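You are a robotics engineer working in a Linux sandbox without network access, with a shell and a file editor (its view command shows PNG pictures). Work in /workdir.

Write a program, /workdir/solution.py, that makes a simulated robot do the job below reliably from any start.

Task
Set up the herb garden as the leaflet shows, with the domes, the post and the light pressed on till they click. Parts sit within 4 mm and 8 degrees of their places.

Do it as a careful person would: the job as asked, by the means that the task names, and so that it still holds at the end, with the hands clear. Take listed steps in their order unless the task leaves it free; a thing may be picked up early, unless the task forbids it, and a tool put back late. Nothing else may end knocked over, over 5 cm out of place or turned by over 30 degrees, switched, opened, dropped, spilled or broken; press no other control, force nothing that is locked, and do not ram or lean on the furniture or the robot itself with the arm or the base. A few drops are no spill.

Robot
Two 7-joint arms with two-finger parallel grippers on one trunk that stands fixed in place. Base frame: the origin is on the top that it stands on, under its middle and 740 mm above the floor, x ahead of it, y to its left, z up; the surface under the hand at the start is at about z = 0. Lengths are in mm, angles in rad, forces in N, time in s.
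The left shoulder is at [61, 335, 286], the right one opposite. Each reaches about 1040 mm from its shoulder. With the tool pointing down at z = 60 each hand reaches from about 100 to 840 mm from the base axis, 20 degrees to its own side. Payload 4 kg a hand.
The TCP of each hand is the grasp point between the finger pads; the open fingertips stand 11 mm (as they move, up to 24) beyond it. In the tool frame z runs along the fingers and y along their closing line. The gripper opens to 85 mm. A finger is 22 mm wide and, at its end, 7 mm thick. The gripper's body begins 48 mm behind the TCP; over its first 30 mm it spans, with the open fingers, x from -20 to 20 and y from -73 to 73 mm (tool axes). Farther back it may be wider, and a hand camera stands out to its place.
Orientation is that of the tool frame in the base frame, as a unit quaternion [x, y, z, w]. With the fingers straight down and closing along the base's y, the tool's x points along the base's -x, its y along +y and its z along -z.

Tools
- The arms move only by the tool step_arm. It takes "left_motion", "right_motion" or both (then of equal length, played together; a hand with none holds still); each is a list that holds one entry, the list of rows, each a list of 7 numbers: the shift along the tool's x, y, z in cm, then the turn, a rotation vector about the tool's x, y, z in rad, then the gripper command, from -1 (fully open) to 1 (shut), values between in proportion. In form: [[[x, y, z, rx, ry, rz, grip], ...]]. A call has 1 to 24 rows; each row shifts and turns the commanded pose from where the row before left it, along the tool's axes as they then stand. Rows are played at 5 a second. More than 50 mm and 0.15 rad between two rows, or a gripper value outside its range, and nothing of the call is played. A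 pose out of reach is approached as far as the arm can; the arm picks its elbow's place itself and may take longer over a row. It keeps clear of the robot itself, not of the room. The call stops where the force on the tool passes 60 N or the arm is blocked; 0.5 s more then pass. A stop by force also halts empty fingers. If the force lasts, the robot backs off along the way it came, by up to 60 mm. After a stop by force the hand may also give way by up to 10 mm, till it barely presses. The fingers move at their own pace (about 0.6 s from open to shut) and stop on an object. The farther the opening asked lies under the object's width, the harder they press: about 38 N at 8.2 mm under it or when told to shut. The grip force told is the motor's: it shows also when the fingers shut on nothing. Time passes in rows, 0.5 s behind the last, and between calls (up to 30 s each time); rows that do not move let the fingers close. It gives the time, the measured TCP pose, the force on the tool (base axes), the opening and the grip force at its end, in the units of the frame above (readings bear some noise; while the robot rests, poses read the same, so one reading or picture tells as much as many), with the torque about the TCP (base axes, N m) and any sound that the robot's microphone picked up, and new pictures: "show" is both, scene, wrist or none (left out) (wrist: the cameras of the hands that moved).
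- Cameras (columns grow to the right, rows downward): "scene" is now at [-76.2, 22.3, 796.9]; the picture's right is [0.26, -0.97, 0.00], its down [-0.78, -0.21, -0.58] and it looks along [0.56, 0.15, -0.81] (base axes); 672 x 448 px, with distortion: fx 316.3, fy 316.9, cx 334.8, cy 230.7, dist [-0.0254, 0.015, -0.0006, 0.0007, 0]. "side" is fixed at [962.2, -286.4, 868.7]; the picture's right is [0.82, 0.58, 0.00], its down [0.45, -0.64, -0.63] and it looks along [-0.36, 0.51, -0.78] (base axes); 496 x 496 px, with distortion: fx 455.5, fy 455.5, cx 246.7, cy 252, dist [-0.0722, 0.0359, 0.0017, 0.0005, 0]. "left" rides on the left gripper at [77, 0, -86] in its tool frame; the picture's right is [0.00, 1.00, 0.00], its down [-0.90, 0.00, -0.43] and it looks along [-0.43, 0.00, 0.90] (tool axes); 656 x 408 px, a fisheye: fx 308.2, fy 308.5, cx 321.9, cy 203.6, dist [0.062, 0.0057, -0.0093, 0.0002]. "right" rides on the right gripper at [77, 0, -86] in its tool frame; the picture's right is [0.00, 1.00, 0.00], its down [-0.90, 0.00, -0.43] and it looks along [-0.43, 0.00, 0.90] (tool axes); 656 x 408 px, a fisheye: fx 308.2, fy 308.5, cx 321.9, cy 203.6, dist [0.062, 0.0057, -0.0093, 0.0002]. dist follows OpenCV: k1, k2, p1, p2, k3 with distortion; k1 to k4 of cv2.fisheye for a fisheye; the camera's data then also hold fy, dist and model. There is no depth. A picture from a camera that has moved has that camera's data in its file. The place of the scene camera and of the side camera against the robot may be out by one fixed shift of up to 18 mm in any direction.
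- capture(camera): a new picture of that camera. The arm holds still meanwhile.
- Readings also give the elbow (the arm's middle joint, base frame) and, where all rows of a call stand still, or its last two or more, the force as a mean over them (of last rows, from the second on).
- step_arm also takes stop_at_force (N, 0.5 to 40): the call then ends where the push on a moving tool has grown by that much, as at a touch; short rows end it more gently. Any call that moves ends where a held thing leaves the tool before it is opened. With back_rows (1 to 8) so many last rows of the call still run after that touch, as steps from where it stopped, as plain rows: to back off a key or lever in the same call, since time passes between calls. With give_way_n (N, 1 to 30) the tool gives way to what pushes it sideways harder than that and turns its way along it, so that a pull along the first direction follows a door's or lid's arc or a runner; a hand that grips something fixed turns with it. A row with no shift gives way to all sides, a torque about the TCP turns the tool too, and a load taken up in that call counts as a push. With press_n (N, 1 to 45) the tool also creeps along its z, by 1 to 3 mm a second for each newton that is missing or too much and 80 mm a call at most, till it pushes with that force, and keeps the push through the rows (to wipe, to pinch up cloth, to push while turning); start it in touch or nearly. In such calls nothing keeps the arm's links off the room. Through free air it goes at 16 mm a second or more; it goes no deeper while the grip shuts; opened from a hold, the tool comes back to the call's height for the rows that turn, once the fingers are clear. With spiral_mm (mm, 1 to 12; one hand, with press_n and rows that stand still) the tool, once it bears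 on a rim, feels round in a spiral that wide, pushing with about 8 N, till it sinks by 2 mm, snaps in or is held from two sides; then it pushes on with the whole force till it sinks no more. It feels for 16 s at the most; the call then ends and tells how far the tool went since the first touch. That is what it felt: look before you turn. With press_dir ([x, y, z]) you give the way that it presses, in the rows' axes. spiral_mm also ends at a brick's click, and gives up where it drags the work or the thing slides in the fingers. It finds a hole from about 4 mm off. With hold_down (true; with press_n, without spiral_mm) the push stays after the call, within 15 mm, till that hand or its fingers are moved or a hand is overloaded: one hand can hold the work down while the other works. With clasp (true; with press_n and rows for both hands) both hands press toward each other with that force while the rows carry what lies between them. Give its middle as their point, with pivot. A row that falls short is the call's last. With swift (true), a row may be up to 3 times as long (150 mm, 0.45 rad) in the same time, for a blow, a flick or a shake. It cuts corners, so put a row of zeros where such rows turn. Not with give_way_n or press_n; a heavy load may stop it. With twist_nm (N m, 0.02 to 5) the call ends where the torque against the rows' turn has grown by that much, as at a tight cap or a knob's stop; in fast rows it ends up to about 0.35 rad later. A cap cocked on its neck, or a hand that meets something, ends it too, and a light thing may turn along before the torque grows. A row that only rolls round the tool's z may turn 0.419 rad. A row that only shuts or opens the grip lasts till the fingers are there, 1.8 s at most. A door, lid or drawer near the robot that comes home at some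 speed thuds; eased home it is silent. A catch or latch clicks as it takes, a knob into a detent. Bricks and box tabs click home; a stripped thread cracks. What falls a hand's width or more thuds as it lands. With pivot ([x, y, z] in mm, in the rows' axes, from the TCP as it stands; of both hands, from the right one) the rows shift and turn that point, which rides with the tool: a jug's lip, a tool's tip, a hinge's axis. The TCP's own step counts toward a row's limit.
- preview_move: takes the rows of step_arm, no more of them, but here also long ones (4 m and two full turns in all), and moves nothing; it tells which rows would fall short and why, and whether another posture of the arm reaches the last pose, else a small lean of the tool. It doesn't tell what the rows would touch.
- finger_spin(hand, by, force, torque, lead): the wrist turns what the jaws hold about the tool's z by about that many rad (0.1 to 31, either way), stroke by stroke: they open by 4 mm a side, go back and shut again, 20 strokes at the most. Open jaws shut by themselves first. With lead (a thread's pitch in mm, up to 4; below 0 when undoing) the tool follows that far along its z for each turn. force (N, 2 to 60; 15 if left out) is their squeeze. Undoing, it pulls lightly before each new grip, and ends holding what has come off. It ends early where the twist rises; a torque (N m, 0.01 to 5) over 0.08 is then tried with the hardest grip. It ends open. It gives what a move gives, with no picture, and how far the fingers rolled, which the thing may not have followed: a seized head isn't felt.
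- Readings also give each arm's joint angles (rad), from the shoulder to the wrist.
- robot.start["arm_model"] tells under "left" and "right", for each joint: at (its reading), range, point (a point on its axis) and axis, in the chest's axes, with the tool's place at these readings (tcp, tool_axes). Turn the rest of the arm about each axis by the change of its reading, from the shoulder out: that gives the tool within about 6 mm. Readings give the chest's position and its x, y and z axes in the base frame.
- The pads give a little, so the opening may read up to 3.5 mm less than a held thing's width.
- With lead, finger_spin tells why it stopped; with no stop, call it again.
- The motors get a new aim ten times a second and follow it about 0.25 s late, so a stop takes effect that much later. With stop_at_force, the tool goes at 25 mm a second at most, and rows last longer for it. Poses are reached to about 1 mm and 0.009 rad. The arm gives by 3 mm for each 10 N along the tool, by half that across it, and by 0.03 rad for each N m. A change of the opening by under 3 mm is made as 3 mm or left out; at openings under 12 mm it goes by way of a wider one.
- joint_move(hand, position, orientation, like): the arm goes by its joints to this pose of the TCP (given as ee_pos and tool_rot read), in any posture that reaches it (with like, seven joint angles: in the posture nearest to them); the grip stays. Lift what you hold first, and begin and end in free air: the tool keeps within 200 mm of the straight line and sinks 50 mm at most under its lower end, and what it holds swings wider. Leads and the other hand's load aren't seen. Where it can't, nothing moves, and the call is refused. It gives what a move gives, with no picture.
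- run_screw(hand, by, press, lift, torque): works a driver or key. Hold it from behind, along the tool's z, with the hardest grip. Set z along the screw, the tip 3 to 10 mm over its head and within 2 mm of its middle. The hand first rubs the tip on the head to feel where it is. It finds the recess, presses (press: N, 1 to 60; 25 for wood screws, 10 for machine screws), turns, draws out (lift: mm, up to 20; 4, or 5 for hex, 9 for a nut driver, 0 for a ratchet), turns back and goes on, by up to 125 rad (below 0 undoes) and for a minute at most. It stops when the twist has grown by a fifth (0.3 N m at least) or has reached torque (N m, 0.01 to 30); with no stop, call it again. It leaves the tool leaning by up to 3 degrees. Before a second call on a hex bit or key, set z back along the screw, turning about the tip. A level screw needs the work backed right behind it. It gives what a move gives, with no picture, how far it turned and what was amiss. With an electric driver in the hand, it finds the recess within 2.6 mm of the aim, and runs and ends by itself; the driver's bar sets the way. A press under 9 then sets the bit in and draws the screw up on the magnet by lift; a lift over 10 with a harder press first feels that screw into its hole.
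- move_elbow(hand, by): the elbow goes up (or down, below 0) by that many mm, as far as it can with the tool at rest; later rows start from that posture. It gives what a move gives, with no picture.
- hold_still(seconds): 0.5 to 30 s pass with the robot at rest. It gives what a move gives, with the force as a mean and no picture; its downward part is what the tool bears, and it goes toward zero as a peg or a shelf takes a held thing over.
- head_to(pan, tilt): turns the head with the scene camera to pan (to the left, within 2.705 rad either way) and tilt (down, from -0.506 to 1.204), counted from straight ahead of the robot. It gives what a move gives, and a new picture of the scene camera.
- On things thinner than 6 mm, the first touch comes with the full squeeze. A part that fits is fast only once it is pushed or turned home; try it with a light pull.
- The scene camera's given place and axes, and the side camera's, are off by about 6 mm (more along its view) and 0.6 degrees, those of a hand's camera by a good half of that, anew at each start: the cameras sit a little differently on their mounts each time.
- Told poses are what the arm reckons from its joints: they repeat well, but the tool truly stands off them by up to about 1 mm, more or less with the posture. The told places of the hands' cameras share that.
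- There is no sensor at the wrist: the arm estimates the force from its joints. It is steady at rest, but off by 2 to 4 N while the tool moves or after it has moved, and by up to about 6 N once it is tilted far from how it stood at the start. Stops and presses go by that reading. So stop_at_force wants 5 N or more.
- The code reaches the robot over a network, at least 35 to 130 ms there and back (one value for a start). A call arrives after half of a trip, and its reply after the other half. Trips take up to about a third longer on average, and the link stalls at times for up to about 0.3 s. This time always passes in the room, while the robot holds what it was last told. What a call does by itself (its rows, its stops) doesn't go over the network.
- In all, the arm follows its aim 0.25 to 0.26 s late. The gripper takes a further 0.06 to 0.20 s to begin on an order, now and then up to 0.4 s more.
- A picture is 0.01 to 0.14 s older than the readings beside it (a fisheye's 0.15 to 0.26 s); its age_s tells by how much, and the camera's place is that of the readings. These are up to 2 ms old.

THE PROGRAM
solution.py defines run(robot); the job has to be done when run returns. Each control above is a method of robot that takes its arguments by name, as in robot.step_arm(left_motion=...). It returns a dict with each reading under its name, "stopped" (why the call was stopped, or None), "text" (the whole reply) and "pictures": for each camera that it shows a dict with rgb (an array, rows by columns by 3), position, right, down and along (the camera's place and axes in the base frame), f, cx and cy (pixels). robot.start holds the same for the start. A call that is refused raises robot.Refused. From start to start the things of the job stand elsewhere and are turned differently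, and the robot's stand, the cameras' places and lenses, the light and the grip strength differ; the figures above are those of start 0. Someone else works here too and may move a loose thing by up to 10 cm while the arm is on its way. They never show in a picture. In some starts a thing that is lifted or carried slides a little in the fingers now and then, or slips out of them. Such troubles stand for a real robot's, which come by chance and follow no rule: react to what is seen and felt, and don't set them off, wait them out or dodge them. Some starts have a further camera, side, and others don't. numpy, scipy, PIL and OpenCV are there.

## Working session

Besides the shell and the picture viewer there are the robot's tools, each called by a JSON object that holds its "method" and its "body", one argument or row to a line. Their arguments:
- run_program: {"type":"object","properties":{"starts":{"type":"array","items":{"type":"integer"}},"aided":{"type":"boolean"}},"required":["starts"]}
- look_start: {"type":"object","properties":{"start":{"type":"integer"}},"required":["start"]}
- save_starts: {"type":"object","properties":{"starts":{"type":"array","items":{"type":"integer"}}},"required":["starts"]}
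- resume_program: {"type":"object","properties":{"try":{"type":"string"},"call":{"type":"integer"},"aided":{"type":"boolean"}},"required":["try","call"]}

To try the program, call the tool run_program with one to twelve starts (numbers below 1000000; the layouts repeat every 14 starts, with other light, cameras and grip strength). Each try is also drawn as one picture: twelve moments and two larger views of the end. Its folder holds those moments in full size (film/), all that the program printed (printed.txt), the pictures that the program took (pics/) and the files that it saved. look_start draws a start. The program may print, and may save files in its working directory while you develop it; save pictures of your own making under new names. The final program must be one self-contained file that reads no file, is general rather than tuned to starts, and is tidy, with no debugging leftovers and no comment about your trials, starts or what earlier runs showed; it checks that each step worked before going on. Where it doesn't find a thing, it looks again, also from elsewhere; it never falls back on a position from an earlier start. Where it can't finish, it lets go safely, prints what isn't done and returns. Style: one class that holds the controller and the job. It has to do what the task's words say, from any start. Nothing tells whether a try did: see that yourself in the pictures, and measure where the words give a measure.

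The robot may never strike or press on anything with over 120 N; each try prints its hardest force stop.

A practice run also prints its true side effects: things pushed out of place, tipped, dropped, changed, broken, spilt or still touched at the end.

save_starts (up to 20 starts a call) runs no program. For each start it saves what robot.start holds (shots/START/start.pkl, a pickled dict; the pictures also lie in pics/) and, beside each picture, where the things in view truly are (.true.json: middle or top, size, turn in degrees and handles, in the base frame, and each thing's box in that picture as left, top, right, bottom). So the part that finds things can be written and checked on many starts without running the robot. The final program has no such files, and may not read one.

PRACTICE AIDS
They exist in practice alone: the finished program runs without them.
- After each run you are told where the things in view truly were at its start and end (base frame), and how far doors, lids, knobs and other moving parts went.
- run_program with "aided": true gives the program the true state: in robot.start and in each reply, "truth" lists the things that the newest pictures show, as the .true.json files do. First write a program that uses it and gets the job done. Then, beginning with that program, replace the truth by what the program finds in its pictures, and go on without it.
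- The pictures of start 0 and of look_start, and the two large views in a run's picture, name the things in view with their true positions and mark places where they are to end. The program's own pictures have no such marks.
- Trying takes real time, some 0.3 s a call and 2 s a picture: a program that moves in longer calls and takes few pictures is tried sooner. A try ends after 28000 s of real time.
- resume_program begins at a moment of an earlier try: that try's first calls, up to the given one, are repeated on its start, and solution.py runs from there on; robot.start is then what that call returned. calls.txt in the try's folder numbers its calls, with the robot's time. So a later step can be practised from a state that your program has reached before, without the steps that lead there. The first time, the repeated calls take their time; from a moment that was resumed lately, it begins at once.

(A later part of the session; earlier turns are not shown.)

View /workdir/runs/064_start167/film.png

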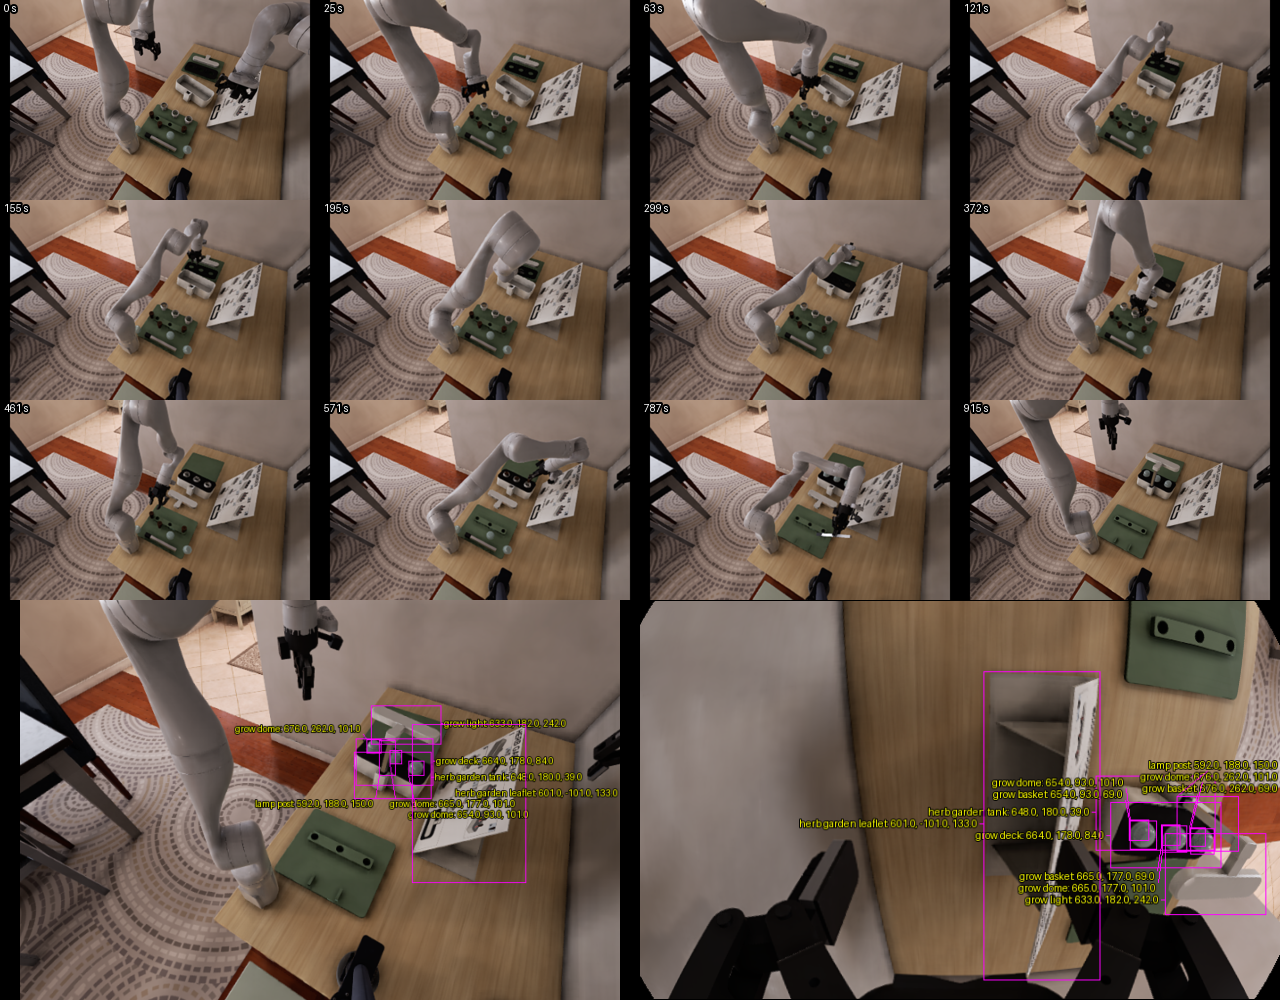

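{"method": "run_program", "body": {
  "starts": [174,175,176,177,178,179,180]
}}

```text
start 174: the program ran to its end; ended at 913 s after 587 calls; force stops 0; side effects: none; picture: runs/065_start174/film.png
truly, at the start (base frame, mm): herb garden tank middle [586.0, 163.0, 39.0], turned -80.0 degrees; grow deck middle [791.0, 199.0, 22.0], turned 76.0 degrees; grow basket middle [453.0, 327.0, 19.0], turned 38.0 degrees; peat plug middle [212.0, 332.0, 38.0], turned -5.0 degrees; grow basket middle [365.0, 207.0, 36.0], turned 178.0 degrees; peat plug middle [218.0, 281.0, 38.0], turned 135.0 degrees; grow basket middle [456.0, 118.0, 20.0], turned -126.0 degrees; peat plug middle [343.0, 142.0, 38.0], turned -16.0 degrees; grow dome middle [275.0, 368.0, 22.0], turned -148.0 degrees; grow dome middle [225.0, 212.0, 25.0], turned 178.0 degrees; grow dome middle [222.0, 122.0, 25.0], turned 178.0 degrees; lamp post middle [167.0, 213.0, 24.0], turned -2.0 degrees; grow light middle [990.0, 142.0, 21.0], turned -74.0 degrees; herb garden leaflet middle [574.0, -103.0, 133.0], turned 179.0 degrees; herb garden parts board middle [271.0, 210.0, 12.0], turned 178.0 degrees
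truly, at the end (base frame, mm): herb garden tank middle [586.0, 163.0, 39.0], turned -80.0 degrees; grow deck middle [571.0, 160.0, 84.0], turned 100.0 degrees; grow basket middle [557.0, 244.0, 69.0], turned -46.0 degrees; peat plug middle [557.0, 242.0, 74.0], turned 164.0 degrees; grow basket middle [571.0, 161.0, 69.0], turned 142.0 degrees; peat plug middle [571.0, 162.0, 74.0], turned 57.0 degrees; grow basket middle [586.0, 77.0, 69.0], turned -148.0 degrees; peat plug middle [586.0, 76.0, 74.0], turned 5.0 degrees; grow dome middle [586.0, 77.0, 101.0], turned 88.0 degrees; grow dome middle [557.0, 244.0, 101.0], turned 75.0 degrees; grow dome middle [571.0, 161.0, 101.0], turned 149.0 degrees; lamp post middle [642.0, 173.0, 150.0], turned -79.0 degrees; grow light middle [601.0, 166.0, 242.0], turned -80.0 degrees; herb garden leaflet middle [574.0, -103.0, 133.0], turned 179.0 degrees
Setback: moved: basket
Setback: the dome doesn't click
The herb garden is set up.

start 175: the program ran to its end; ended at 1039 s after 638 calls; force stops 0; side effects: none; picture: runs/065_start175/film.png
truly, at the start (base frame, mm): herb garden tank middle [591.0, 218.0, 39.0], turned 99.0 degrees; grow deck middle [812.0, 189.0, 22.0], turned -78.0 degrees; grow basket middle [384.0, 300.0, 36.0], turned 100.0 degrees; peat plug middle [231.0, 289.0, 38.0], turned -8.0 degrees; grow basket middle [394.0, 222.0, 36.0], turned 141.0 degrees; peat plug middle [305.0, 197.0, 38.0], turned 175.0 degrees; grow basket middle [371.0, 145.0, 36.0], turned 170.0 degrees; peat plug middle [316.0, 362.0, 28.0], turned -108.0 degrees; grow dome middle [194.0, 365.0, 23.0], turned 137.0 degrees; grow dome middle [235.0, 176.0, 25.0], turned -77.0 degrees; grow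 dome middle [145.0, 59.0, 20.0], turned 104.0 degrees; lamp post middle [180.0, 209.0, 24.0], turned -5.0 degrees; grow light middle [1012.0, 204.0, 23.0], turned 132.0 degrees; herb garden leaflet middle [517.0, -100.0, 133.0], turned 178.0 degrees; herb garden parts board middle [283.0, 199.0, 12.0], turned 175.0 degrees
truly, at the end (base frame, mm): herb garden tank middle [591.0, 218.0, 39.0], turned 99.0 degrees; grow deck middle [607.0, 220.0, 84.0], turned -81.0 degrees; grow basket middle [620.0, 136.0, 69.0], turned 47.0 degrees; peat plug middle [608.0, 220.0, 74.0], turned -84.0 degrees; grow basket middle [594.0, 304.0, 69.0], turned 105.0 degrees; peat plug middle [619.0, 136.0, 74.0], turned -177.0 degrees; grow basket middle [608.0, 220.0, 69.0], turned 155.0 degrees; peat plug middle [595.0, 304.0, 74.0], turned -138.0 degrees; grow dome middle [608.0, 220.0, 101.0], turned 6.0 degrees; grow dome middle [594.0, 304.0, 101.0], turned 42.0 degrees; grow dome middle [620.0, 136.0, 101.0], turned 123.0 degrees; lamp post middle [535.0, 209.0, 150.0], turned 99.0 degrees; grow light middle [576.0, 216.0, 242.0], turned 99.0 degrees; herb garden leaflet middle [517.0, -100.0, 133.0], turned 178.0 degrees
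Setback: the fingers missed the light
Setback: the fingers missed the light
Setback: the fingers missed the light
Setback: the fingers missed the light
Setback: the fingers missed the light
Setback: the fingers missed the light
The herb garden is set up.

start 176: the program ran to its end; ended at 674 s after 468 calls; force stops 0; side effects: none; picture: runs/065_start176/film.png
truly, at the start (base frame, mm): herb garden tank middle [558.0, 177.0, 39.0], turned -83.0 degrees; grow deck middle [821.0, 218.0, 22.0], turned -91.0 degrees; grow basket middle [352.0, 302.0, 36.0], turned 71.0 degrees; peat plug middle [187.0, 364.0, 28.0], turned -5.0 degrees; grow basket middle [369.0, 202.0, 36.0], turned -180.0 degrees; peat plug middle [297.0, 202.0, 38.0], turned -180.0 degrees; grow basket middle [394.0, 104.0, 36.0], turned -120.0 degrees; peat plug middle [327.0, 120.0, 38.0], turned 179.0 degrees; grow dome middle [248.0, 329.0, 25.0], turned 20.0 degrees; grow dome middle [229.0, 202.0, 25.0], turned -180.0 degrees; grow dome middle [229.0, 112.0, 25.0], turned -180.0 degrees; lamp post middle [171.0, 202.0, 24.0], turned 0.0 degrees; grow light middle [1027.0, 222.0, 21.0], turned -165.0 degrees; herb garden leaflet middle [586.0, -89.0, 133.0], turned -178.0 degrees; herb garden parts board middle [275.0, 202.0, 12.0], turned -180.0 degrees
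truly, at the end (base frame, mm): herb garden tank middle [558.0, 177.0, 39.0], turned -83.0 degrees; grow deck middle [542.0, 174.0, 84.0], turned -83.0 degrees; grow basket middle [543.0, 173.0, 69.0], turned 27.0 degrees; peat plug middle [542.0, 174.0, 74.0], turned 74.0 degrees; grow basket middle [554.0, 90.0, 69.0], turned 145.0 degrees; peat plug middle [552.0, 90.0, 74.0], turned 136.0 degrees; grow basket middle [532.0, 259.0, 69.0], turned -131.0 degrees; peat plug middle [531.0, 258.0, 74.0], turned -148.0 degrees; grow dome middle [532.0, 259.0, 101.0], turned -58.0 degrees; grow dome middle [543.0, 173.0, 101.0], turned 116.0 degrees; grow dome middle [554.0, 90.0, 101.0], turned 148.0 degrees; lamp post middle [614.0, 184.0, 150.0], turned -83.0 degrees; grow light middle [572.0, 179.0, 241.0], turned -83.0 degrees; herb garden leaflet middle [586.0, -89.0, 133.0], turned -178.0 degrees
The herb garden is set up.

start 177: the program ran to its end; ended at 716 s after 463 calls; force stops 0; side effects: none; picture: runs/065_start177/film.png
truly, at the start (base frame, mm): herb garden tank middle [571.0, 224.0, 39.0], turned -55.0 degrees; grow deck middle [802.0, 230.0, 22.0], turned -92.0 degrees; grow basket middle [325.0, 310.0, 36.0], turned -65.0 degrees; peat plug middle [230.0, 282.0, 38.0], turned -177.0 degrees; grow basket middle [362.0, 196.0, 36.0], turned -180.0 degrees; peat plug middle [290.0, 195.0, 38.0], turned -180.0 degrees; grow basket middle [363.0, 106.0, 36.0], turned -180.0 degrees; peat plug middle [155.0, 59.0, 38.0], turned 43.0 degrees; grow dome middle [213.0, 359.0, 21.0], turned 127.0 degrees; grow dome middle [222.0, 195.0, 25.0], turned -180.0 degrees; grow dome middle [223.0, 105.0, 25.0], turned -180.0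 degrees; lamp post middle [164.0, 194.0, 24.0], turned 0.0 degrees; grow light middle [1013.0, 240.0, 21.0], turned -99.0 degrees; herb garden leaflet middle [487.0, -90.0, 133.0], turned 175.0 degrees; herb garden parts board middle [268.0, 195.0, 12.0], turned -180.0 degrees
truly, at the end (base frame, mm): herb garden tank middle [571.0, 224.0, 39.0], turned -55.0 degrees; grow deck middle [558.0, 215.0, 84.0], turned -55.0 degrees; grow basket middle [509.0, 285.0, 69.0], turned -88.0 degrees; peat plug middle [510.0, 286.0, 74.0], turned 165.0 degrees; grow basket middle [607.0, 145.0, 69.0], turned -179.0 degrees; peat plug middle [558.0, 217.0, 74.0], turned -164.0 degrees; grow basket middle [558.0, 216.0, 69.0], turned -173.0 degrees; peat plug middle [605.0, 146.0, 74.0], turned 85.0 degrees; grow dome middle [509.0, 285.0, 101.0], turned 25.0 degrees; grow dome middle [558.0, 216.0, 101.0], turned 144.0 degrees; grow dome middle [607.0, 145.0, 101.0], turned 175.0 degrees; lamp post middle [618.0, 256.0, 150.0], turned -55.0 degrees; grow light middle [583.0, 232.0, 241.0], turned -55.0 degrees; herb garden leaflet middle [487.0, -90.0, 133.0], turned 175.0 degrees
Setback: stopped in row 4 (left hand): the arm was blocked; the commanded pose is now the measured one
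The herb garden is set up.

start 178: the program ran to its end; ended at 714 s after 457 calls; force stops 0; side effects: none; picture: runs/065_start178/film.png
truly, at the start (base frame, mm): herb garden tank middle [526.0, 233.0, 39.0], turned 90.0 degrees; grow deck middle [753.0, 180.0, 22.0], turned -76.0 degrees; grow basket middle [377.0, 320.0, 36.0], turned -39.0 degrees; peat plug middle [276.0, 316.0, 38.0], turned -166.0 degrees; grow basket middle [351.0, 194.0, 36.0], turned 178.0 degrees; peat plug middle [351.0, 246.0, 38.0], turned -92.0 degrees; grow basket middle [348.0, 104.0, 36.0], turned 178.0 degrees; peat plug middle [276.0, 107.0, 38.0], turned 178.0 degrees; grow dome middle [215.0, 364.0, 21.0], turned -68.0 degrees; grow dome middle [212.0, 199.0, 25.0], turned 178.0 degrees; grow dome middle [208.0, 109.0, 25.0], turned 178.0 degrees; lamp post middle [154.0, 202.0, 24.0], turned -2.0 degrees; grow light middle [940.0, 276.0, 21.0], turned -26.0 degrees; herb garden leaflet middle [642.0, -105.0, 133.0], turned -178.0 degrees; herb garden parts board middle [258.0, 198.0, 12.0], turned 178.0 degrees
truly, at the end (base frame, mm): herb garden tank middle [526.0, 233.0, 39.0], turned 90.0 degrees; grow deck middle [542.0, 233.0, 84.0], turned -90.0 degrees; grow basket middle [542.0, 233.0, 69.0], turned -104.0 degrees; peat plug middle [542.0, 148.0, 74.0], turned -116.0 degrees; grow basket middle [542.0, 148.0, 69.0], turned 171.0 degrees; peat plug middle [542.0, 319.0, 74.0], turned -77.0 degrees; grow basket middle [542.0, 319.0, 69.0], turned 164.0 degrees; peat plug middle [543.0, 232.0, 74.0], turned -150.0 degrees; grow dome middle [542.0, 148.0, 101.0], turned 156.0 degrees; grow dome middle [542.0, 319.0, 101.0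], turned -73.0 degrees; grow dome middle [542.0, 233.0, 101.0], turned 139.0 degrees; lamp post middle [469.0, 233.0, 150.0], turned 90.0 degrees; grow light middle [511.0, 233.0, 242.0], turned 90.0 degrees; herb garden leaflet middle [642.0, -105.0, 133.0], turned -178.0 degrees
The herb garden is set up.

start 179: the program ran to its end; ended at 907 s after 582 calls; force stops 0; side effects: none; picture: runs/065_start179/film.png
truly, at the start (base frame, mm): herb garden tank middle [607.0, 170.0, 39.0], turned 87.0 degrees; grow deck middle [800.0, 183.0, 22.0], turned 86.0 degrees; grow basket middle [300.0, 376.0, 19.0], turned 139.0 degrees; peat plug middle [158.0, 323.0, 38.0], turned 15.0 degrees; grow basket middle [396.0, 220.0, 36.0], turned -14.0 degrees; peat plug middle [221.0, 174.0, 38.0], turned 26.0 degrees; grow basket middle [393.0, 139.0, 36.0], turned 78.0 degrees; peat plug middle [302.0, 103.0, 38.0], turned -179.0 degrees; grow dome middle [229.0, 281.0, 25.0], turned -179.0 degrees; grow dome middle [401.0, 348.0, 20.0], turned 24.0 degrees; grow dome middle [234.0, 101.0, 25.0], turned -179.0 degrees; lamp post middle [174.0, 190.0, 24.0], turned 1.0 degrees; grow light middle [1018.0, 181.0, 19.0], turned -28.0 degrees; herb garden leaflet middle [619.0, -96.0, 133.0], turned -176.0 degrees; herb garden parts board middle [278.0, 193.0, 12.0], turned -179.0 degrees
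truly, at the end (base frame, mm): herb garden tank middle [581.0, 230.0, 39.0], turned 88.0 degrees; grow deck middle [597.0, 229.0, 84.0], turned 88.0 degrees; grow basket middle [594.0, 144.0, 69.0], turned -49.0 degrees; peat plug middle [601.0, 314.0, 74.0], turned -118.0 degrees; grow basket middle [597.0, 228.0, 69.0], turned -62.0 degrees; peat plug middle [597.0, 228.0, 74.0], turned 34.0 degrees; grow basket middle [602.0, 314.0, 69.0], turned 156.0 degrees; peat plug middle [593.0, 143.0, 74.0], turned -148.0 degrees; grow dome middle [602.0, 314.0, 101.0], turned -88.0 degrees; grow dome middle [594.0, 144.0, 101.0], turned -91.0 degrees; grow dome middle [597.0, 228.0, 101.0], turned 139.0 degrees; lamp post middle [524.0, 233.0, 150.0], turned 88.0 degrees; grow light middle [567.0, 231.0, 242.0], turned 87.0 degrees; herb garden leaflet middle [619.0, -96.0, 133.0], turned -176.0 degrees
Setback: moved: tank
Setback: moved: tank
The herb garden is set up.

start 180: the program ran to its end; ended at 738 s after 494 calls; force stops 0; side effects: none; picture: runs/065_start180/film.png
truly, at the start (base frame, mm): herb garden tank middle [575.0, 172.0, 39.0], turned 180.0 degrees; grow deck middle [807.0, 215.0, 22.0], turned -95.0 degrees; grow basket middle [360.0, 273.0, 36.0], turned 72.0 degrees; peat plug middle [435.0, 376.0, 12.0], turned 139.0 degrees; grow basket middle [369.0, 202.0, 36.0], turned -180.0 degrees; peat plug middle [297.0, 202.0, 38.0], turned -180.0 degrees; grow basket middle [393.0, 109.0, 36.0], turned -14.0 degrees; peat plug middle [297.0, 112.0, 38.0], turned -180.0 degrees; grow dome middle [248.0, 349.0, 25.0], turned 89.0 degrees; grow dome middle [160.0, 43.0, 21.0], turned -162.0 degrees; grow dome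 middle [229.0, 112.0, 25.0], turned -180.0 degrees; lamp post middle [171.0, 202.0, 24.0], turned 0.0 degrees; grow light middle [1024.0, 210.0, 21.0], turned -168.0 degrees; herb garden parts board middle [275.0, 202.0, 12.0], turned -180.0 degrees; herb garden leaflet middle [599.0, -94.0, 133.0], turned -178.0 degrees
truly, at the end (base frame, mm): herb garden tank middle [575.0, 172.0, 39.0], turned -180.0 degrees; grow deck middle [575.0, 188.0, 84.0], turned 180.0 degrees; grow basket middle [659.0, 187.0, 69.0], turned 115.0 degrees; peat plug middle [658.0, 187.0, 74.0], turned 35.0 degrees; grow basket middle [490.0, 188.0, 69.0], turned -171.0 degrees; peat plug middle [489.0, 187.0, 74.0], turned -156.0 degrees; grow basket middle [575.0, 188.0, 69.0], turned 10.0 degrees; peat plug middle [574.0, 189.0, 74.0], turned -154.0 degrees; grow dome middle [490.0, 188.0, 101.0], turned 97.0 degrees; grow dome middle [575.0, 188.0, 101.0], turned -63.0 degrees; grow dome middle [659.0, 187.0, 101.0], turned -99.0 degrees; lamp post middle [575.0, 115.0, 150.0], turned -180.0 degrees; grow light middle [575.0, 157.0, 242.0], turned 180.0 degrees; herb garden leaflet middle [599.0, -94.0, 133.0], turned -178.0 degrees
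Setback: moved: basket
The herb garden is set up.
```

```bash
cd /workdir && python - <<'E'
import cv2,glob,numpy as np
fs=sorted(glob.glob('runs/065_start175/pics/*_left.png'))[1:]
print(len(fs))
sel=fs[21:63]
ims=[]
for f in sel:
    im=cv2.imread(f); im=cv2.resize(im,None,fx=.325,fy=.325); cv2.putText(im,f[-12:-9],(5,15),0,.5,(0,255,255),1); ims.append(im)
cv2.imwrite('/tmp/m.png',np.vstack([np.hstack(ims[i:i+6]) for i in range(0,42,6)]))
E
grep -h -B4 -A3 "fingers missed the light" runs/04*/log.txt runs/05[0-4]*/log.txt | cut -c1-210 | head -60
```

```text
148
 142.9 choose 4.6s cost 25.1 spot
 142.9 FETCH light at [1011.1  206.4   23.4] tilt 7.2 yaw 132.4 grip at [ 0.  67.2 23.9] lean 54 head 17 w 30.0
 155.3   follow v21 True agree 0.81->0.87/141 moved [ 0.3 -1.4  0.1] 0.1 light at [1011.4  205.    23.5] tilt 7.2 yaw 132.4
 158.5   follow v22 True agree 0.88->0.88/144 moved [ 0.1  0.1 -0.1] 0.1 light at [1011.5  205.2   23.5] tilt 7.3 yaw 132.4
Setback: the fingers missed the light
 192.7   follow v26 False agree 0.23->0.23/352 moved [0. 0. 0.] 0.0 light at [1011.5  205.2   23.5] tilt 7.3 yaw 132.4
 192.7 find_missing 4 views up to v26 True ['light at [1018.2  212.6   22.6] tilt 7.8 yaw 121.6']
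 192.7 choose 2.9s cost 36.4 spot
--
 142.2 choose 2.6s cost 26.0 spot
 142.2 FETCH light at [1011.2  203.3   23. ] tilt 7.4 yaw 132.3 | err [0.6 0.1 0. ] true tilt 7 yaw 132 grip at [ 0.  67.2 23.9] lean 54 head 17 w 30.0
 154.5   follow v21 True agree 0.83->0.88/142 moved [-0.3 -1.  -0. ] 0.1 light at [1010.8  202.3   23. ] tilt 7.5 yaw 132.2 | err [ 0.3 -0.9 -0. ] true tilt 7 yaw 132
 158.3   follow v22 True agree 0.89->0.89/147 moved [-0.1  0.  -0. ] 0.1 light at [1010.7  202.4   23. ] tilt 7.5 yaw 132.2 | err [ 0.1 -0.9 -0. ] true tilt 7 yaw 132
Setback: the fingers missed the light
 189.8   follow v26 False agree 0.26->0.26/356 moved [0. 0. 0.] 0.0 light at [1010.7  202.4   23. ] tilt 7.5 yaw 132.2 | err [-6.9 -8.9  1. ] true tilt 8 yaw 123
 189.8 find_missing 4 views up to v26 True ['light at [1017.6  211.1   22. ] tilt 7.9 yaw 122.8 | err [ 0.1 -0.2  0. ] true tilt 8 yaw 123']
 189.8 choose 5.8s cost 30.3 spot
 189.8 FETCH light at [1017.6  211.1   22. ] tilt 7.9 yaw 122.8 | err [ 0.1 -0.2  0. ] true tilt 8 yaw 123 grip at [ 0.  66.1 25.2] lean 48 head 9 w 30.0
 224.9   follow v27 True agree 0.85->0.88/143 moved [-0.4 -0.6 -0.1] 0.2 light at [1017.3  210.5   22. ] tilt 8.0 yaw 122.7 | err [-0.3 -0.7 -0. ] true tilt 8 yaw 123
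 227.9   follow v28 True agree 0.89->0.90/146 moved [-0.2 -0.2 -0. ] 0.1 light at [1017.   210.3   22. ] tilt 8.0 yaw 122.7 | err [-0.6 -0.9 -0. ] true tilt 8 yaw 123
Setback: the fingers missed the light
 261.1   follow v32 True agree 0.26->0.62/353 moved [7.1 1.4 0.8] 10.6 light at [1020.7  214.6   19.4] tilt 3.4 yaw 114.7 | err [-2.8 -1.6  0.4] true tilt 6 yaw 113
 261.1 find_missing 4 views up to v32 True ['light at [1020.7  214.6   19.4] tilt 3.4 yaw 114.7 | err [-2.8 -1.6  0.4] true tilt 6 yaw 113']
 261.1 choose 10.6s cost 29.1 spot
```

View /tmp/m.png

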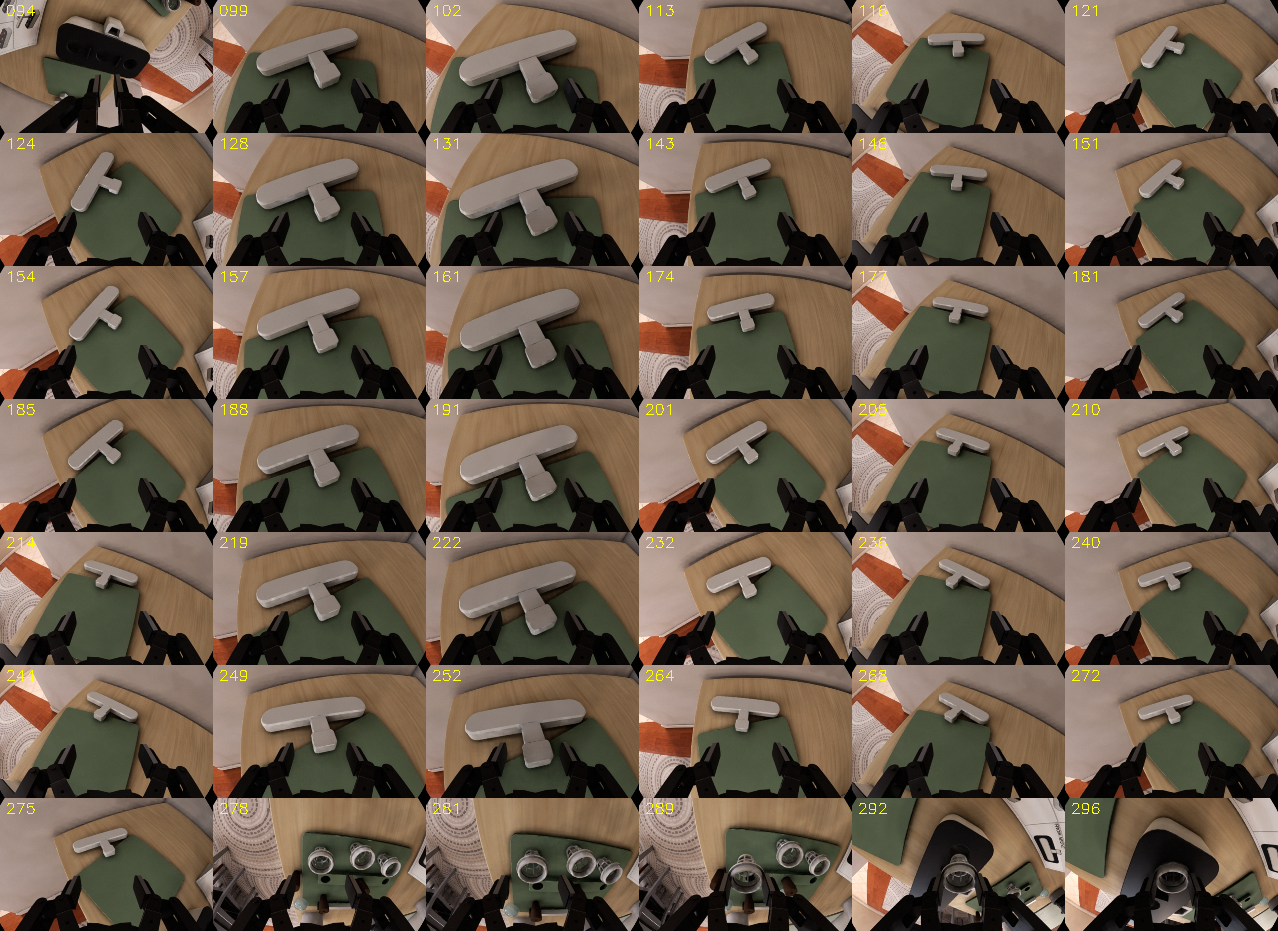

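```bash
cd /workdir && cmp solution.py dev/final_v14.py && echo same && wc -l solution.py && ls dev/src && grep -n "def holding" -A28 solution.py && grep -n "LIGHT *=" -A32 solution.py
```

```text
same
2135 solution.py
a_head.py
b2_lens.py
b3_colour.py
b_shapes.py
c_arm.py
d1_look.py
d2_fit.py
d3_find.py
e_plan.py
f_job.py
1702:    def holding(self):
1703-        return self.width() > max(self.grip.shut + 0.8, 2.0) and abs(self.width() - self.grip.width) < 9
1704-
1705-    def expect_holding(self):
1706-        if not self.holding():
1707-            raise Setback("the " + self.held.kind.name + " slipped out")
1708-
1709-    def sight(self, thing):
1710-        """Looks at a thing that the hand is about to take."""
1711-        view, before = self.look(), thing.pose
1712-        self.check(view, thing)
1713-        spin = 0.01 if thing.kind.round and lean(before) < 5 else 4
1714-        if self.follow([thing], [view], (4, 4, 0.3, 0.3, 0.3, spin)) is False:
1715-            self.lose(thing)
1716-            raise Setback("moved: " + thing.kind.name)
1717-        if np.linalg.norm(apply(thing.pose - before, [thing.kind.middle])) > 5:
1718-            raise Setback("the " + thing.kind.name + " has shifted")
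1719-        if thing.kind is POST:
1720-            self.check_key(thing, view)
1721-
1722-    def check_key(self, post, view):
1723-        """Makes sure how the post is turned about its length, which shows only from near."""
1724-        pose, options = post.pose, []
1725-        for twin in self.twins(POST, pose):
1726-            post.pose = pose @ twin
1727-            self.fit([post], [view], [FLAT if lean(pose) < 5 else (2, 2, 1.5, 1, 1, 1)], (5, 3, 2, 2))
1728-            options.append((self.agreement([post], [view])[0], post.pose))
1729-        agreement, best = max(options, key=lambda option: option[0])
1730-        post.pose = pose
372:LIGHT = kind("light", [box(115, 26.5, 2, 20, 23, colour="white"), box(15.7, 17, 5, 20, y=43, colour="white"),
373-                       box(19, 14.4, 0, 22, y=SOCKET_Y, colour="white")],
374-             halts=[90, 180], tilts=range(-80, 81, 20), rolls=range(-36, 37, 12))
375-LIGHT_OVER = shift(z=22) @ turn("y", 180)
376-PARTS_BOARD = kind("parts board", [box(130, 150, 0, 9.5, 12, colour="green"), box(18, 115, 9.5, 24, x=-22),
377-                                   box(16, 3, 9.5, 26, x=104, y=62), box(16, 3, 9.5, 26, x=104, y=-29)],
378-                   [opening_rim(shift(y=y)[:3, 3] + circle(11.4, 24, -22)) for y in (-90, 0, 90)],
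379-                   twins=turn("z", [0, 90, 180, 270]))
380-FAR_BOARD = kind("far board", [box(140, 150, 0, 9.5, 12, colour="green")], twins=turn("z", [0, 90]))
381-
382-LEAFLET = kind("leaflet", [solid(outline(210, 10, 0, 0, y=-10), outline(210, 8, 0, 8, y=-12), colour="white"),
383-                           solid(outline(210, 1, 0, 8, y=-5), outline(210, 1, 0, 80, y=-41), colour="white"),
384-                           solid(outline(210, 95, 0, 0, y=-97), outline(210, 2, 0, 268, y=-137))],
385-               twins=shift(np.arange(-80, 81, 40)))
386-
387-SCENERY = (PARTS_BOARD, FAR_BOARD, LEAFLET)
388-
389-# Room that the left hand leaves to its own arm's foot and to the head's mast.
390-TRUNK = kind("trunk", [box(50, 50, 0, 340, 50, x=60, y=332), box(60, 60, 0, 900, 60, x=-25)])
391-# Room that is left free round a part for the hand to get at it.
392-ELBOW_ROOM = kind("elbow room", [box(110, 110, 0, 100, 110)])
393-
394-
395-# ---------------------------------------------------------------- gripping and fitting
396-
397-def grip_family(point, headings, pitches, width, depth, squeeze, play, cost=0.0, fits=True, aside=0.0, skew=0.0,
398-                roll=0.0):
399-    """Grips that close on a point of a thing, `depth` behind the fingertips.
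400-
401-    The jaws come `play` wider than the thing and shut to `squeeze` under its width. With `aside`, a pitched
402-    finger meets the point that much nearer to its lower corner. With `skew` they come turned by that angle and
403-    straighten the thing as they shut. A `roll` of 90 degrees has them close along the thing's z axis. `fits` tells
404-    whether the grips serve to fit the thing.
```

```bash
cd /workdir && ls runs | tail -20 && d=$(ls -d runs/*start175* | tail -1) && echo $d && cat $d/printed.txt && ls $d && head -c 6000 $d/calls.txt
```

```text
063_start1
063_start11
063_start12
063_start3
063_start4
063_start7
064_start167
064_start168
064_start169
064_start170
064_start171
064_start172
064_start173
065_start174
065_start175
065_start176
065_start177
065_start178
065_start179
065_start180
runs/065_start175
Setback: the fingers missed the light
Setback: the fingers missed the light
Setback: the fingers missed the light
Setback: the fingers missed the light
Setback: the fingers missed the light
Setback: the fingers missed the light
The herb garden is set up.
calls.txt
film
film.png
pics
printed.txt
solution.py
1 1.6 s step_arm
2 4.3 s step_arm
3 9.3 s step_arm
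4 14.2 s step_arm
5 15.4 s step_arm
6 16.4 s hold_still
7 16.5 s capture
8 19.7 s step_arm
9 20.7 s hold_still
10 20.8 s capture
11 24.6 s step_arm
12 25.7 s hold_still
13 25.7 s capture
14 30.7 s step_arm
15 32.5 s step_arm
16 33.5 s hold_still
17 33.6 s capture
18 36.2 s step_arm
19 37.3 s hold_still
20 37.3 s capture
21 40.1 s step_arm
22 41.2 s hold_still
23 41.2 s capture
24 43.6 s step_arm
25 44.7 s hold_still
26 44.7 s capture
27 48.7 s step_arm
28 49.8 s hold_still
29 49.8 s capture
30 52.3 s step_arm
31 53.3 s hold_still
32 53.4 s capture
33 55.8 s step_arm
34 56.8 s hold_still
35 56.9 s capture
36 59.3 s step_arm
37 60.3 s hold_still
38 60.4 s capture
39 63.0 s step_arm
40 64.0 s hold_still
41 64.1 s capture
42 98.0 s step_arm
43 99.1 s hold_still
44 99.2 s capture
45 101.1 s step_arm
46 102.2 s hold_still
47 102.2 s capture
48 103.7 s step_arm
49 104.5 s step_arm
50 105.2 s step_arm
51 106.6 s step_arm
52 107.9 s step_arm
53 109.0 s hold_still
54 109.0 s capture
55 112.8 s step_arm
56 113.8 s hold_still
57 113.9 s capture
58 115.2 s step_arm
59 116.2 s hold_still
60 116.2 s capture
61 117.5 s step_arm
62 118.9 s step_arm
63 121.1 s step_arm
64 122.4 s step_arm
65 123.5 s hold_still
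66 123.5 s capture
67 124.7 s step_arm
68 126.3 s step_arm
69 127.3 s hold_still
70 127.4 s capture
71 130.4 s step_arm
72 131.5 s hold_still
73 131.5 s capture
74 136.6 s step_arm
75 137.6 s hold_still
76 137.7 s capture
77 140.3 s step_arm
78 141.4 s hold_still
79 141.4 s capture
80 149.2 s step_arm
81 152.1 s step_arm
82 153.2 s hold_still
83 153.2 s capture
84 155.1 s step_arm
85 156.2 s hold_still
86 156.2 s capture
87 157.8 s step_arm
88 159.7 s step_arm
89 161.1 s step_arm
90 162.6 s hold_still
91 163.9 s step_arm
92 165.8 s step_arm
93 168.2 s step_arm
94 169.2 s hold_still
95 169.2 s capture
96 172.8 s step_arm
97 173.9 s hold_still
98 173.9 s capture
99 179.0 s step_arm
100 181.2 s step_arm
101 182.2 s hold_still
102 182.3 s capture
103 184.5 s step_arm
104 185.6 s hold_still
105 185.6 s capture
106 219.6 s step_arm
107 220.6 s hold_still
108 220.7 s capture
109 222.8 s step_arm
110 223.9 s hold_still
111 223.9 s capture
112 225.4 s step_arm
113 226.1 s step_arm
114 226.9 s step_arm
115 228.7 s step_arm
116 230.1 s step_arm
117 231.6 s hold_still
118 232.9 s step_arm
119 234.9 s step_arm
120 237.1 s step_arm
121 238.2 s hold_still
122 238.2 s capture
123 241.9 s step_arm
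124 242.9 s hold_still
125 243.0 s capture
126 248.0 s step_arm
127 249.9 s step_arm
128 251.0 s hold_still
129 251.0 s capture
130 253.3 s step_arm
131 254.3 s hold_still
132 254.4 s capture
133 259.8 s step_arm
134 260.9 s hold_still
135 260.9 s capture
136 263.0 s step_arm
137 264.1 s hold_still
138 264.1 s capture
139 265.6 s step_arm
140 266.3 s step_arm
141 267.1 s step_arm
142 267.8 s step_arm
143 269.4 s step_arm
144 270.7 s step_arm
145 272.3 s hold_still
146 273.4 s step_arm
147 275.5 s step_arm
148 277.5 s step_arm
149 278.6 s hold_still
150 278.6 s capture
151 282.4 s step_arm
152 283.4 s hold_still
153 283.5 s capture
154 288.5 s step_arm
155 290.3 s step_arm
156 291.3 s hold_still
157 291.4 s capture
158 293.5 s step_arm
159 294.6 s hold_still
160 294.6 s capture
161 299.1 s step_arm
162 300.2 s hold_still
163 300.2 s capture
164 302.2 s step_arm
165 303.2 s hold_still
166 303.3 s capture
167 304.8 s step_arm
168 306.3 s step_arm
169 308.1 s step_arm
170 309.6 s hold_still
171 310.8 s step_arm
172 312.9 s step_arm
173 315.1 s step_arm
174 316.1 s hold_still
175 316.2 s capture
176 321.4 s step_arm
177 322.1 s step_arm
178 323.2 s hold_still
179 323.2 s capture
180 328.2 s step_arm
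181 330.1 s step_arm
182 331.2 s hold_still
183 331.2 s capture
184 336.3 s step_arm
185 338.0 s step_arm
186 339.1 s hold_still
187 339.1 s capture
188 374.3 s step_arm
189 375.4 s step_arm
190 376.5 s hold_still
191 376.5 s capture
192 378.5 s step_arm
193 379.5 s hold_still
194 379.6 s capture
195 381.2 s step_arm
196 381.9 s step_arm
197 383.5 s step_arm
198 384.9 s step_arm
199 386.4 s hold_still
200 387.6 s step_arm
201 389.7 s step_arm
202 392.0 s step_arm
203 393.0 s hold_still
204 393.1 s capture
205 398.0 s step_arm
206 399.1 s hold_still
207 399.1 s capture
208 404.3 s step_arm
209 406.4 s step_arm
210 407.5 s hold_still
211 407.5 s capture
212 412.5 s step_arm
213 413.7 s step_arm
214 414.7 s hold_still
215 414.8 s capture
216 449.7 s step_arm
217 450.7 s step_arm
218 451.7 s hold_still
219 451.8 s capture
220 453.8 s step_arm
221 454.9 s hold_still
222 454.9 s capture
223 457.2 s step_arm
224 458.7 s step_arm
225 459.4 s step_arm
226 460.2 s step_arm
227 462.0 s step_arm
228 463.4 s step_arm
229 464.9 s hold_still
230 466.1 s step_arm
231 468.4 s step_arm
232 470.8 s step_arm
233 471.9 s hold_still
234 471.9 s capture
235 475.1 s step_arm
236 476.2 s hold_still
237 476.2 s capture
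238 481.4 s step_arm
239 483.4 s step_arm
240 484.4 s hold_still
241 484.5 s capture
242 487.4 s step_arm
243 488.5 s hold_still
244 488.5 s capture
245 494.6 s step_arm
246 495.6 s hold_still
247 495.7 s capture
248 497.5 s step_arm
249 498.6 s hold_still
250 498.6 s capture
251 500.2 s step_arm
252 500.9 s step_arm
253 501.7 s step_arm
254 503.5 s step_arm
255 505.4 s step_arm
256 506.4 s hold_still
257 506.5 s capture
258 510.3 s step_arm
259 511.4 s hold_still
260 511.4 s capture
261 512.7 s step_arm
262 515.9 s step_arm
263 517.0 s hold_still
264 517.0 s capture
265 518.2 s step_arm
266 519.8 s step_arm
267 520.8 s hold_still
268 520.9 s capture
269 526.2 s step_arm
270 527.3 s hold_still
271 527.3 s capture
272 529.3 s step_arm
273 530.4 s hold_still
274 530.4 s capture
275 531.9 s step_arm
276 533.6 s step_arm
277 534.9 s step_arm
278 536.0 s hold_still
279 536.0 s capture
280 539.0 s step_arm
281 540.0 s hold_still
282 540.1 s capture
283 541.2 s step_arm
284 542.0 s step_arm
285 542.7 s step_arm
286 543.5 s step_arm
287 546.7 s step_arm
288 547.8 s hold_still
289 547.8 s capture
290 5
```

```bash
cd /workdir && sed -n 395,520p solution.py
```

```text
# ---------------------------------------------------------------- gripping and fitting

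def grip_family(point, headings, pitches, width, depth, squeeze, play, cost=0.0, fits=True, aside=0.0, skew=0.0,
                roll=0.0):
    """Grips that close on a point of a thing, `depth` behind the fingertips.

    The jaws come `play` wider than the thing and shut to `squeeze` under its width. With `aside`, a pitched
    finger meets the point that much nearer to its lower corner. With `skew` they come turned by that angle and
    straighten the thing as they shut. A `roll` of 90 degrees has them close along the thing's z axis. `fits` tells
    whether the grips serve to fit the thing.
    """
    def tool(heading, pitch):
        return (shift(*point) @ turn("z", heading) @ turn("x", roll) @ pointing(0, 0, 0, 0, pitch)
                @ shift(x=aside * np.sign(pitch), z=depth - fingertip(width)))

    return [Record(tool=tool(heading + skew, pitch), hold=tool(heading, pitch), width=width,
                   wide=min(width + play, 85.0), shut=max(width - squeeze, 0.0), cost=cost + min(abs(pitch), 80) / 12,
                   fits=fits)
            for heading in headings for pitch in pitches]


def both_ways(*angles):
    return [sign * angle for angle in angles for sign in (1, -1)]


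def low_grips(x, y, headings, pitches, width, floor, **options):
    """Grips on a low thing whose fingers end just over the floor, however they are pitched."""
    return [grip for pitch in pitches for grip in
            grip_family((x, y, floor + 11 * abs(np.sin(np.radians(pitch)))), headings, [pitch], width, 0.0, **options)]


AROUND = range(0, 360, 15)
DECK.grips = [grip for x in (RIB_X, -RIB_X) for grip in
              low_grips(x, 0, (90, 270), [0] + both_ways(8, 16, 24), 5.0, 12.0, squeeze=5, play=26)
              + low_grips(x, 0, (90, 270), both_ways(35, 45, 55, 65), 5.0, 12.0, squeeze=5, play=26, cost=10.0)]
UPTURNED = both_ways(*range(90, 180, 15)) + [180]
BASKET.grips = (grip_family((0, 0, 48.5), AROUND, [0, 10, -10], 43.5, 4.0, 5, 22)
                + grip_family((0, 0, 48.5), AROUND, both_ways(*range(20, 81, 10)), 49.0, 9.0, 6, 18, 1.0)
                + grip_family((0, 0, 37), AROUND, UPTURNED, 49.0, 7.0, 6, 18, fits=False))
POD.grips = (grip_family((0, 0, 48.5), AROUND, [0, 10, -10], 49.0, 4.0, 6, 18)
             + [grip for grip in BASKET.grips if grip.width == 49.0])
PLUG.grips = (grip_family((0, 0, 49), AROUND, [0] + both_ways(*range(10, 81, 10)), 29.0, 6.5, 5, 20)
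              + grip_family((0, 0, 43), AROUND, UPTURNED, 29.0, 5.0, 5, 20, fits=False)
              + grip_family((0, 0, 12), AROUND, UPTURNED[-5:], 22.0, 6.0, 6, 20, 5.0, fits=False)
              + [grip for roll in (90, -90) for grip in
                 grip_family((0, 0, 28), AROUND, [0], 56.0, 4.5, 5, 16, 10.0, fits=False, roll=roll)])
DOME.grips = (grip_family((0, 0, 2.5), AROUND, [0], 48.0, 0.0, 9, 18)
              + grip_family((0, 0, 4.0), AROUND, both_ways(10), 48.0, 0.0, 9, 18, 1.0)
              + [grip for pitch in (20, 30, 40) for grip in
                 grip_family((0, 0, 2 + 5 * np.sin(np.radians(pitch))), AROUND, both_ways(pitch), 48.0, 0.0, 9, 18,
                             pitch / 10, aside=6.0)]
              + grip_family((0, 0, 13), AROUND, both_ways(50, 60, 70), 48.0, 6.0, 9, 18, 12.0)
              + grip_family((0, 0, 10), AROUND, both_ways(75) + UPTURNED, 48.0, 7.0, 9, 18, fits=False))
POST.grips = (grip_family((0, 0, 188), (0, 180), [0] + both_ways(10, 20, 30), 14.0, 14.0, 14, 26)
              + [grip for z, depth in product((20, 55, 95, 115, 140, 185), (9.5, 5.5, 3.5))
                 for heading, width in (((90, 28), (0, 18)) if z < 35 else ((90, 24), (0, 14)))
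                 for grip in grip_family((0, 0, z), (heading, heading + 180),
                                         both_ways(70, 80, 90) if z > 90 else both_ways(90, 100, 110), width, depth,
                                         width, 24, 9.5 - depth + abs(z - 95) / 5 + 15 * (z < 90), False)])
LIGHT.grips = (low_grips(0, SOCKET_Y, (90, 270), [0] + both_ways(10, 20, 30), 38.0, 4.0, squeeze=38, play=24)
               + [grip for skew in (0, 12, -12, 24, -24) for x, y, heading, width in
                  ((0, SOCKET_Y, 90, 38.0), (0, 46, 90, 30.0), (42, 0, 0, 54.0), (-42, 0, 0, 54.0),
                   (70, 0, 0, 54.0), (-70, 0, 0, 54.0))
                  for grip in low_grips(x, y, (heading, heading + 180), (0, 25, 40, 50, 56, 61), width, 2.5,
                                        squeeze=width, play=26 + abs(skew), fits=False, skew=skew,
                                        cost=abs(skew) / 3 + np.hypot(x, y - 10) / 20)])
LIGHT.grips += [Record(**{**vars(grip), "tool": LIGHT_OVER @ grip.tool, "hold": LIGHT_OVER @ grip.hold})
                for grip in LIGHT.grips if not grip.fits and np.array_equal(grip.tool, grip.hold)]


def goes_in(part, lead, entry, inside, ledge=0, push=0, button=None, foot=(0, 0, 0)):
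    """Tells how a part goes into its seat.

    It is brought `lead` above the seat. From `entry` down a rim can catch its `foot`, and under `inside` it is surely
    in. What surrounds the seat reaches up to `ledge` on the part. A `push` in N sets it, and a part that clicks can
    also be pressed home on its `button`.
    """
    vars(part).update(lead=lead, entry=entry, inside=inside, ledge=ledge, push=push, button=button, foot=np.array(foot))


goes_in(DECK, 35, 6, 3.5, push=8)
goes_in(BASKET, 60, 39, 5, ledge=39)
goes_in(POD, 60, 39, 5, ledge=39)
goes_in(PLUG, 70, 49, 5, ledge=49)
goes_in(DOME, 40, 9, 4, ledge=-1, push=22, button=(0, 0, 28.5))
goes_in(POST, 55, 28, 16, push=30, button=(0, 0, 199))
goes_in(LIGHT, 40, 17, 12.5, push=34, button=(0, SOCKET_Y, 22), foot=(0, SOCKET_Y, 0))

APPROACH = 55.0
LIFT = 45.0
REGRIP_COST = 20.0
PARKED = pointing(470, 420, 400, -45)

# Places, headings and tilts of the tool from which the hand camera sees the whole work area from all sides.
SURVEY = [(520, 330, 200, -90, 40), (330, 170, 230, -80, 0), (300, 300, 200, -130, 15), (400, 200, 200, 0, 15),
          (500, 200, 190, 0, -25), (600, 170, 250, -50, 20), (760, 260, 200, -20, 40), (850, 150, 190, 20, 50),
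          (570, 230, 250, 60, 25), (560, 100, 200, 90, 40), (380, 100, 190, 95, 25), (340, 250, 240, 90, 0)]
UNKNOWN = kind("unknown", [box(520, 200, 0, 120, x=620, y=200),
                           solid(outline(320, 125, 0, 0, 580, -100), outline(320, 55, 0, 280, 580, -170))])


class Setback(Exception):
    """A step didn't go as planned; the job looks again and goes on from what it finds."""


class Stuck(Exception):
    """The job can't go on."""


class HerbGarden:
    """The arm's controller, what the hand camera tells about the table, and the job."""

    def __init__(self, robot):
        self.robot = robot
        self.reply = robot.start
        self.opening = 85.0
        parts = [TANK, PARTS_BOARD, FAR_BOARD, DECK, POST, LIGHT, *3 * [BASKET, PLUG, DOME], LEAFLET]
        self.things = [Record(kind=part, pose=None, last=None, in_hand=None, seated=part is TANK, clicked=False,
                              fell=False, set_downs=0) for part in parts]
        self.tank = self.things[0]
        self.seats = self.list_seats()
        self.grip = None
        self.aim = None
        self.failed_aims = []
        self.unreached = []
        self.table = None
```

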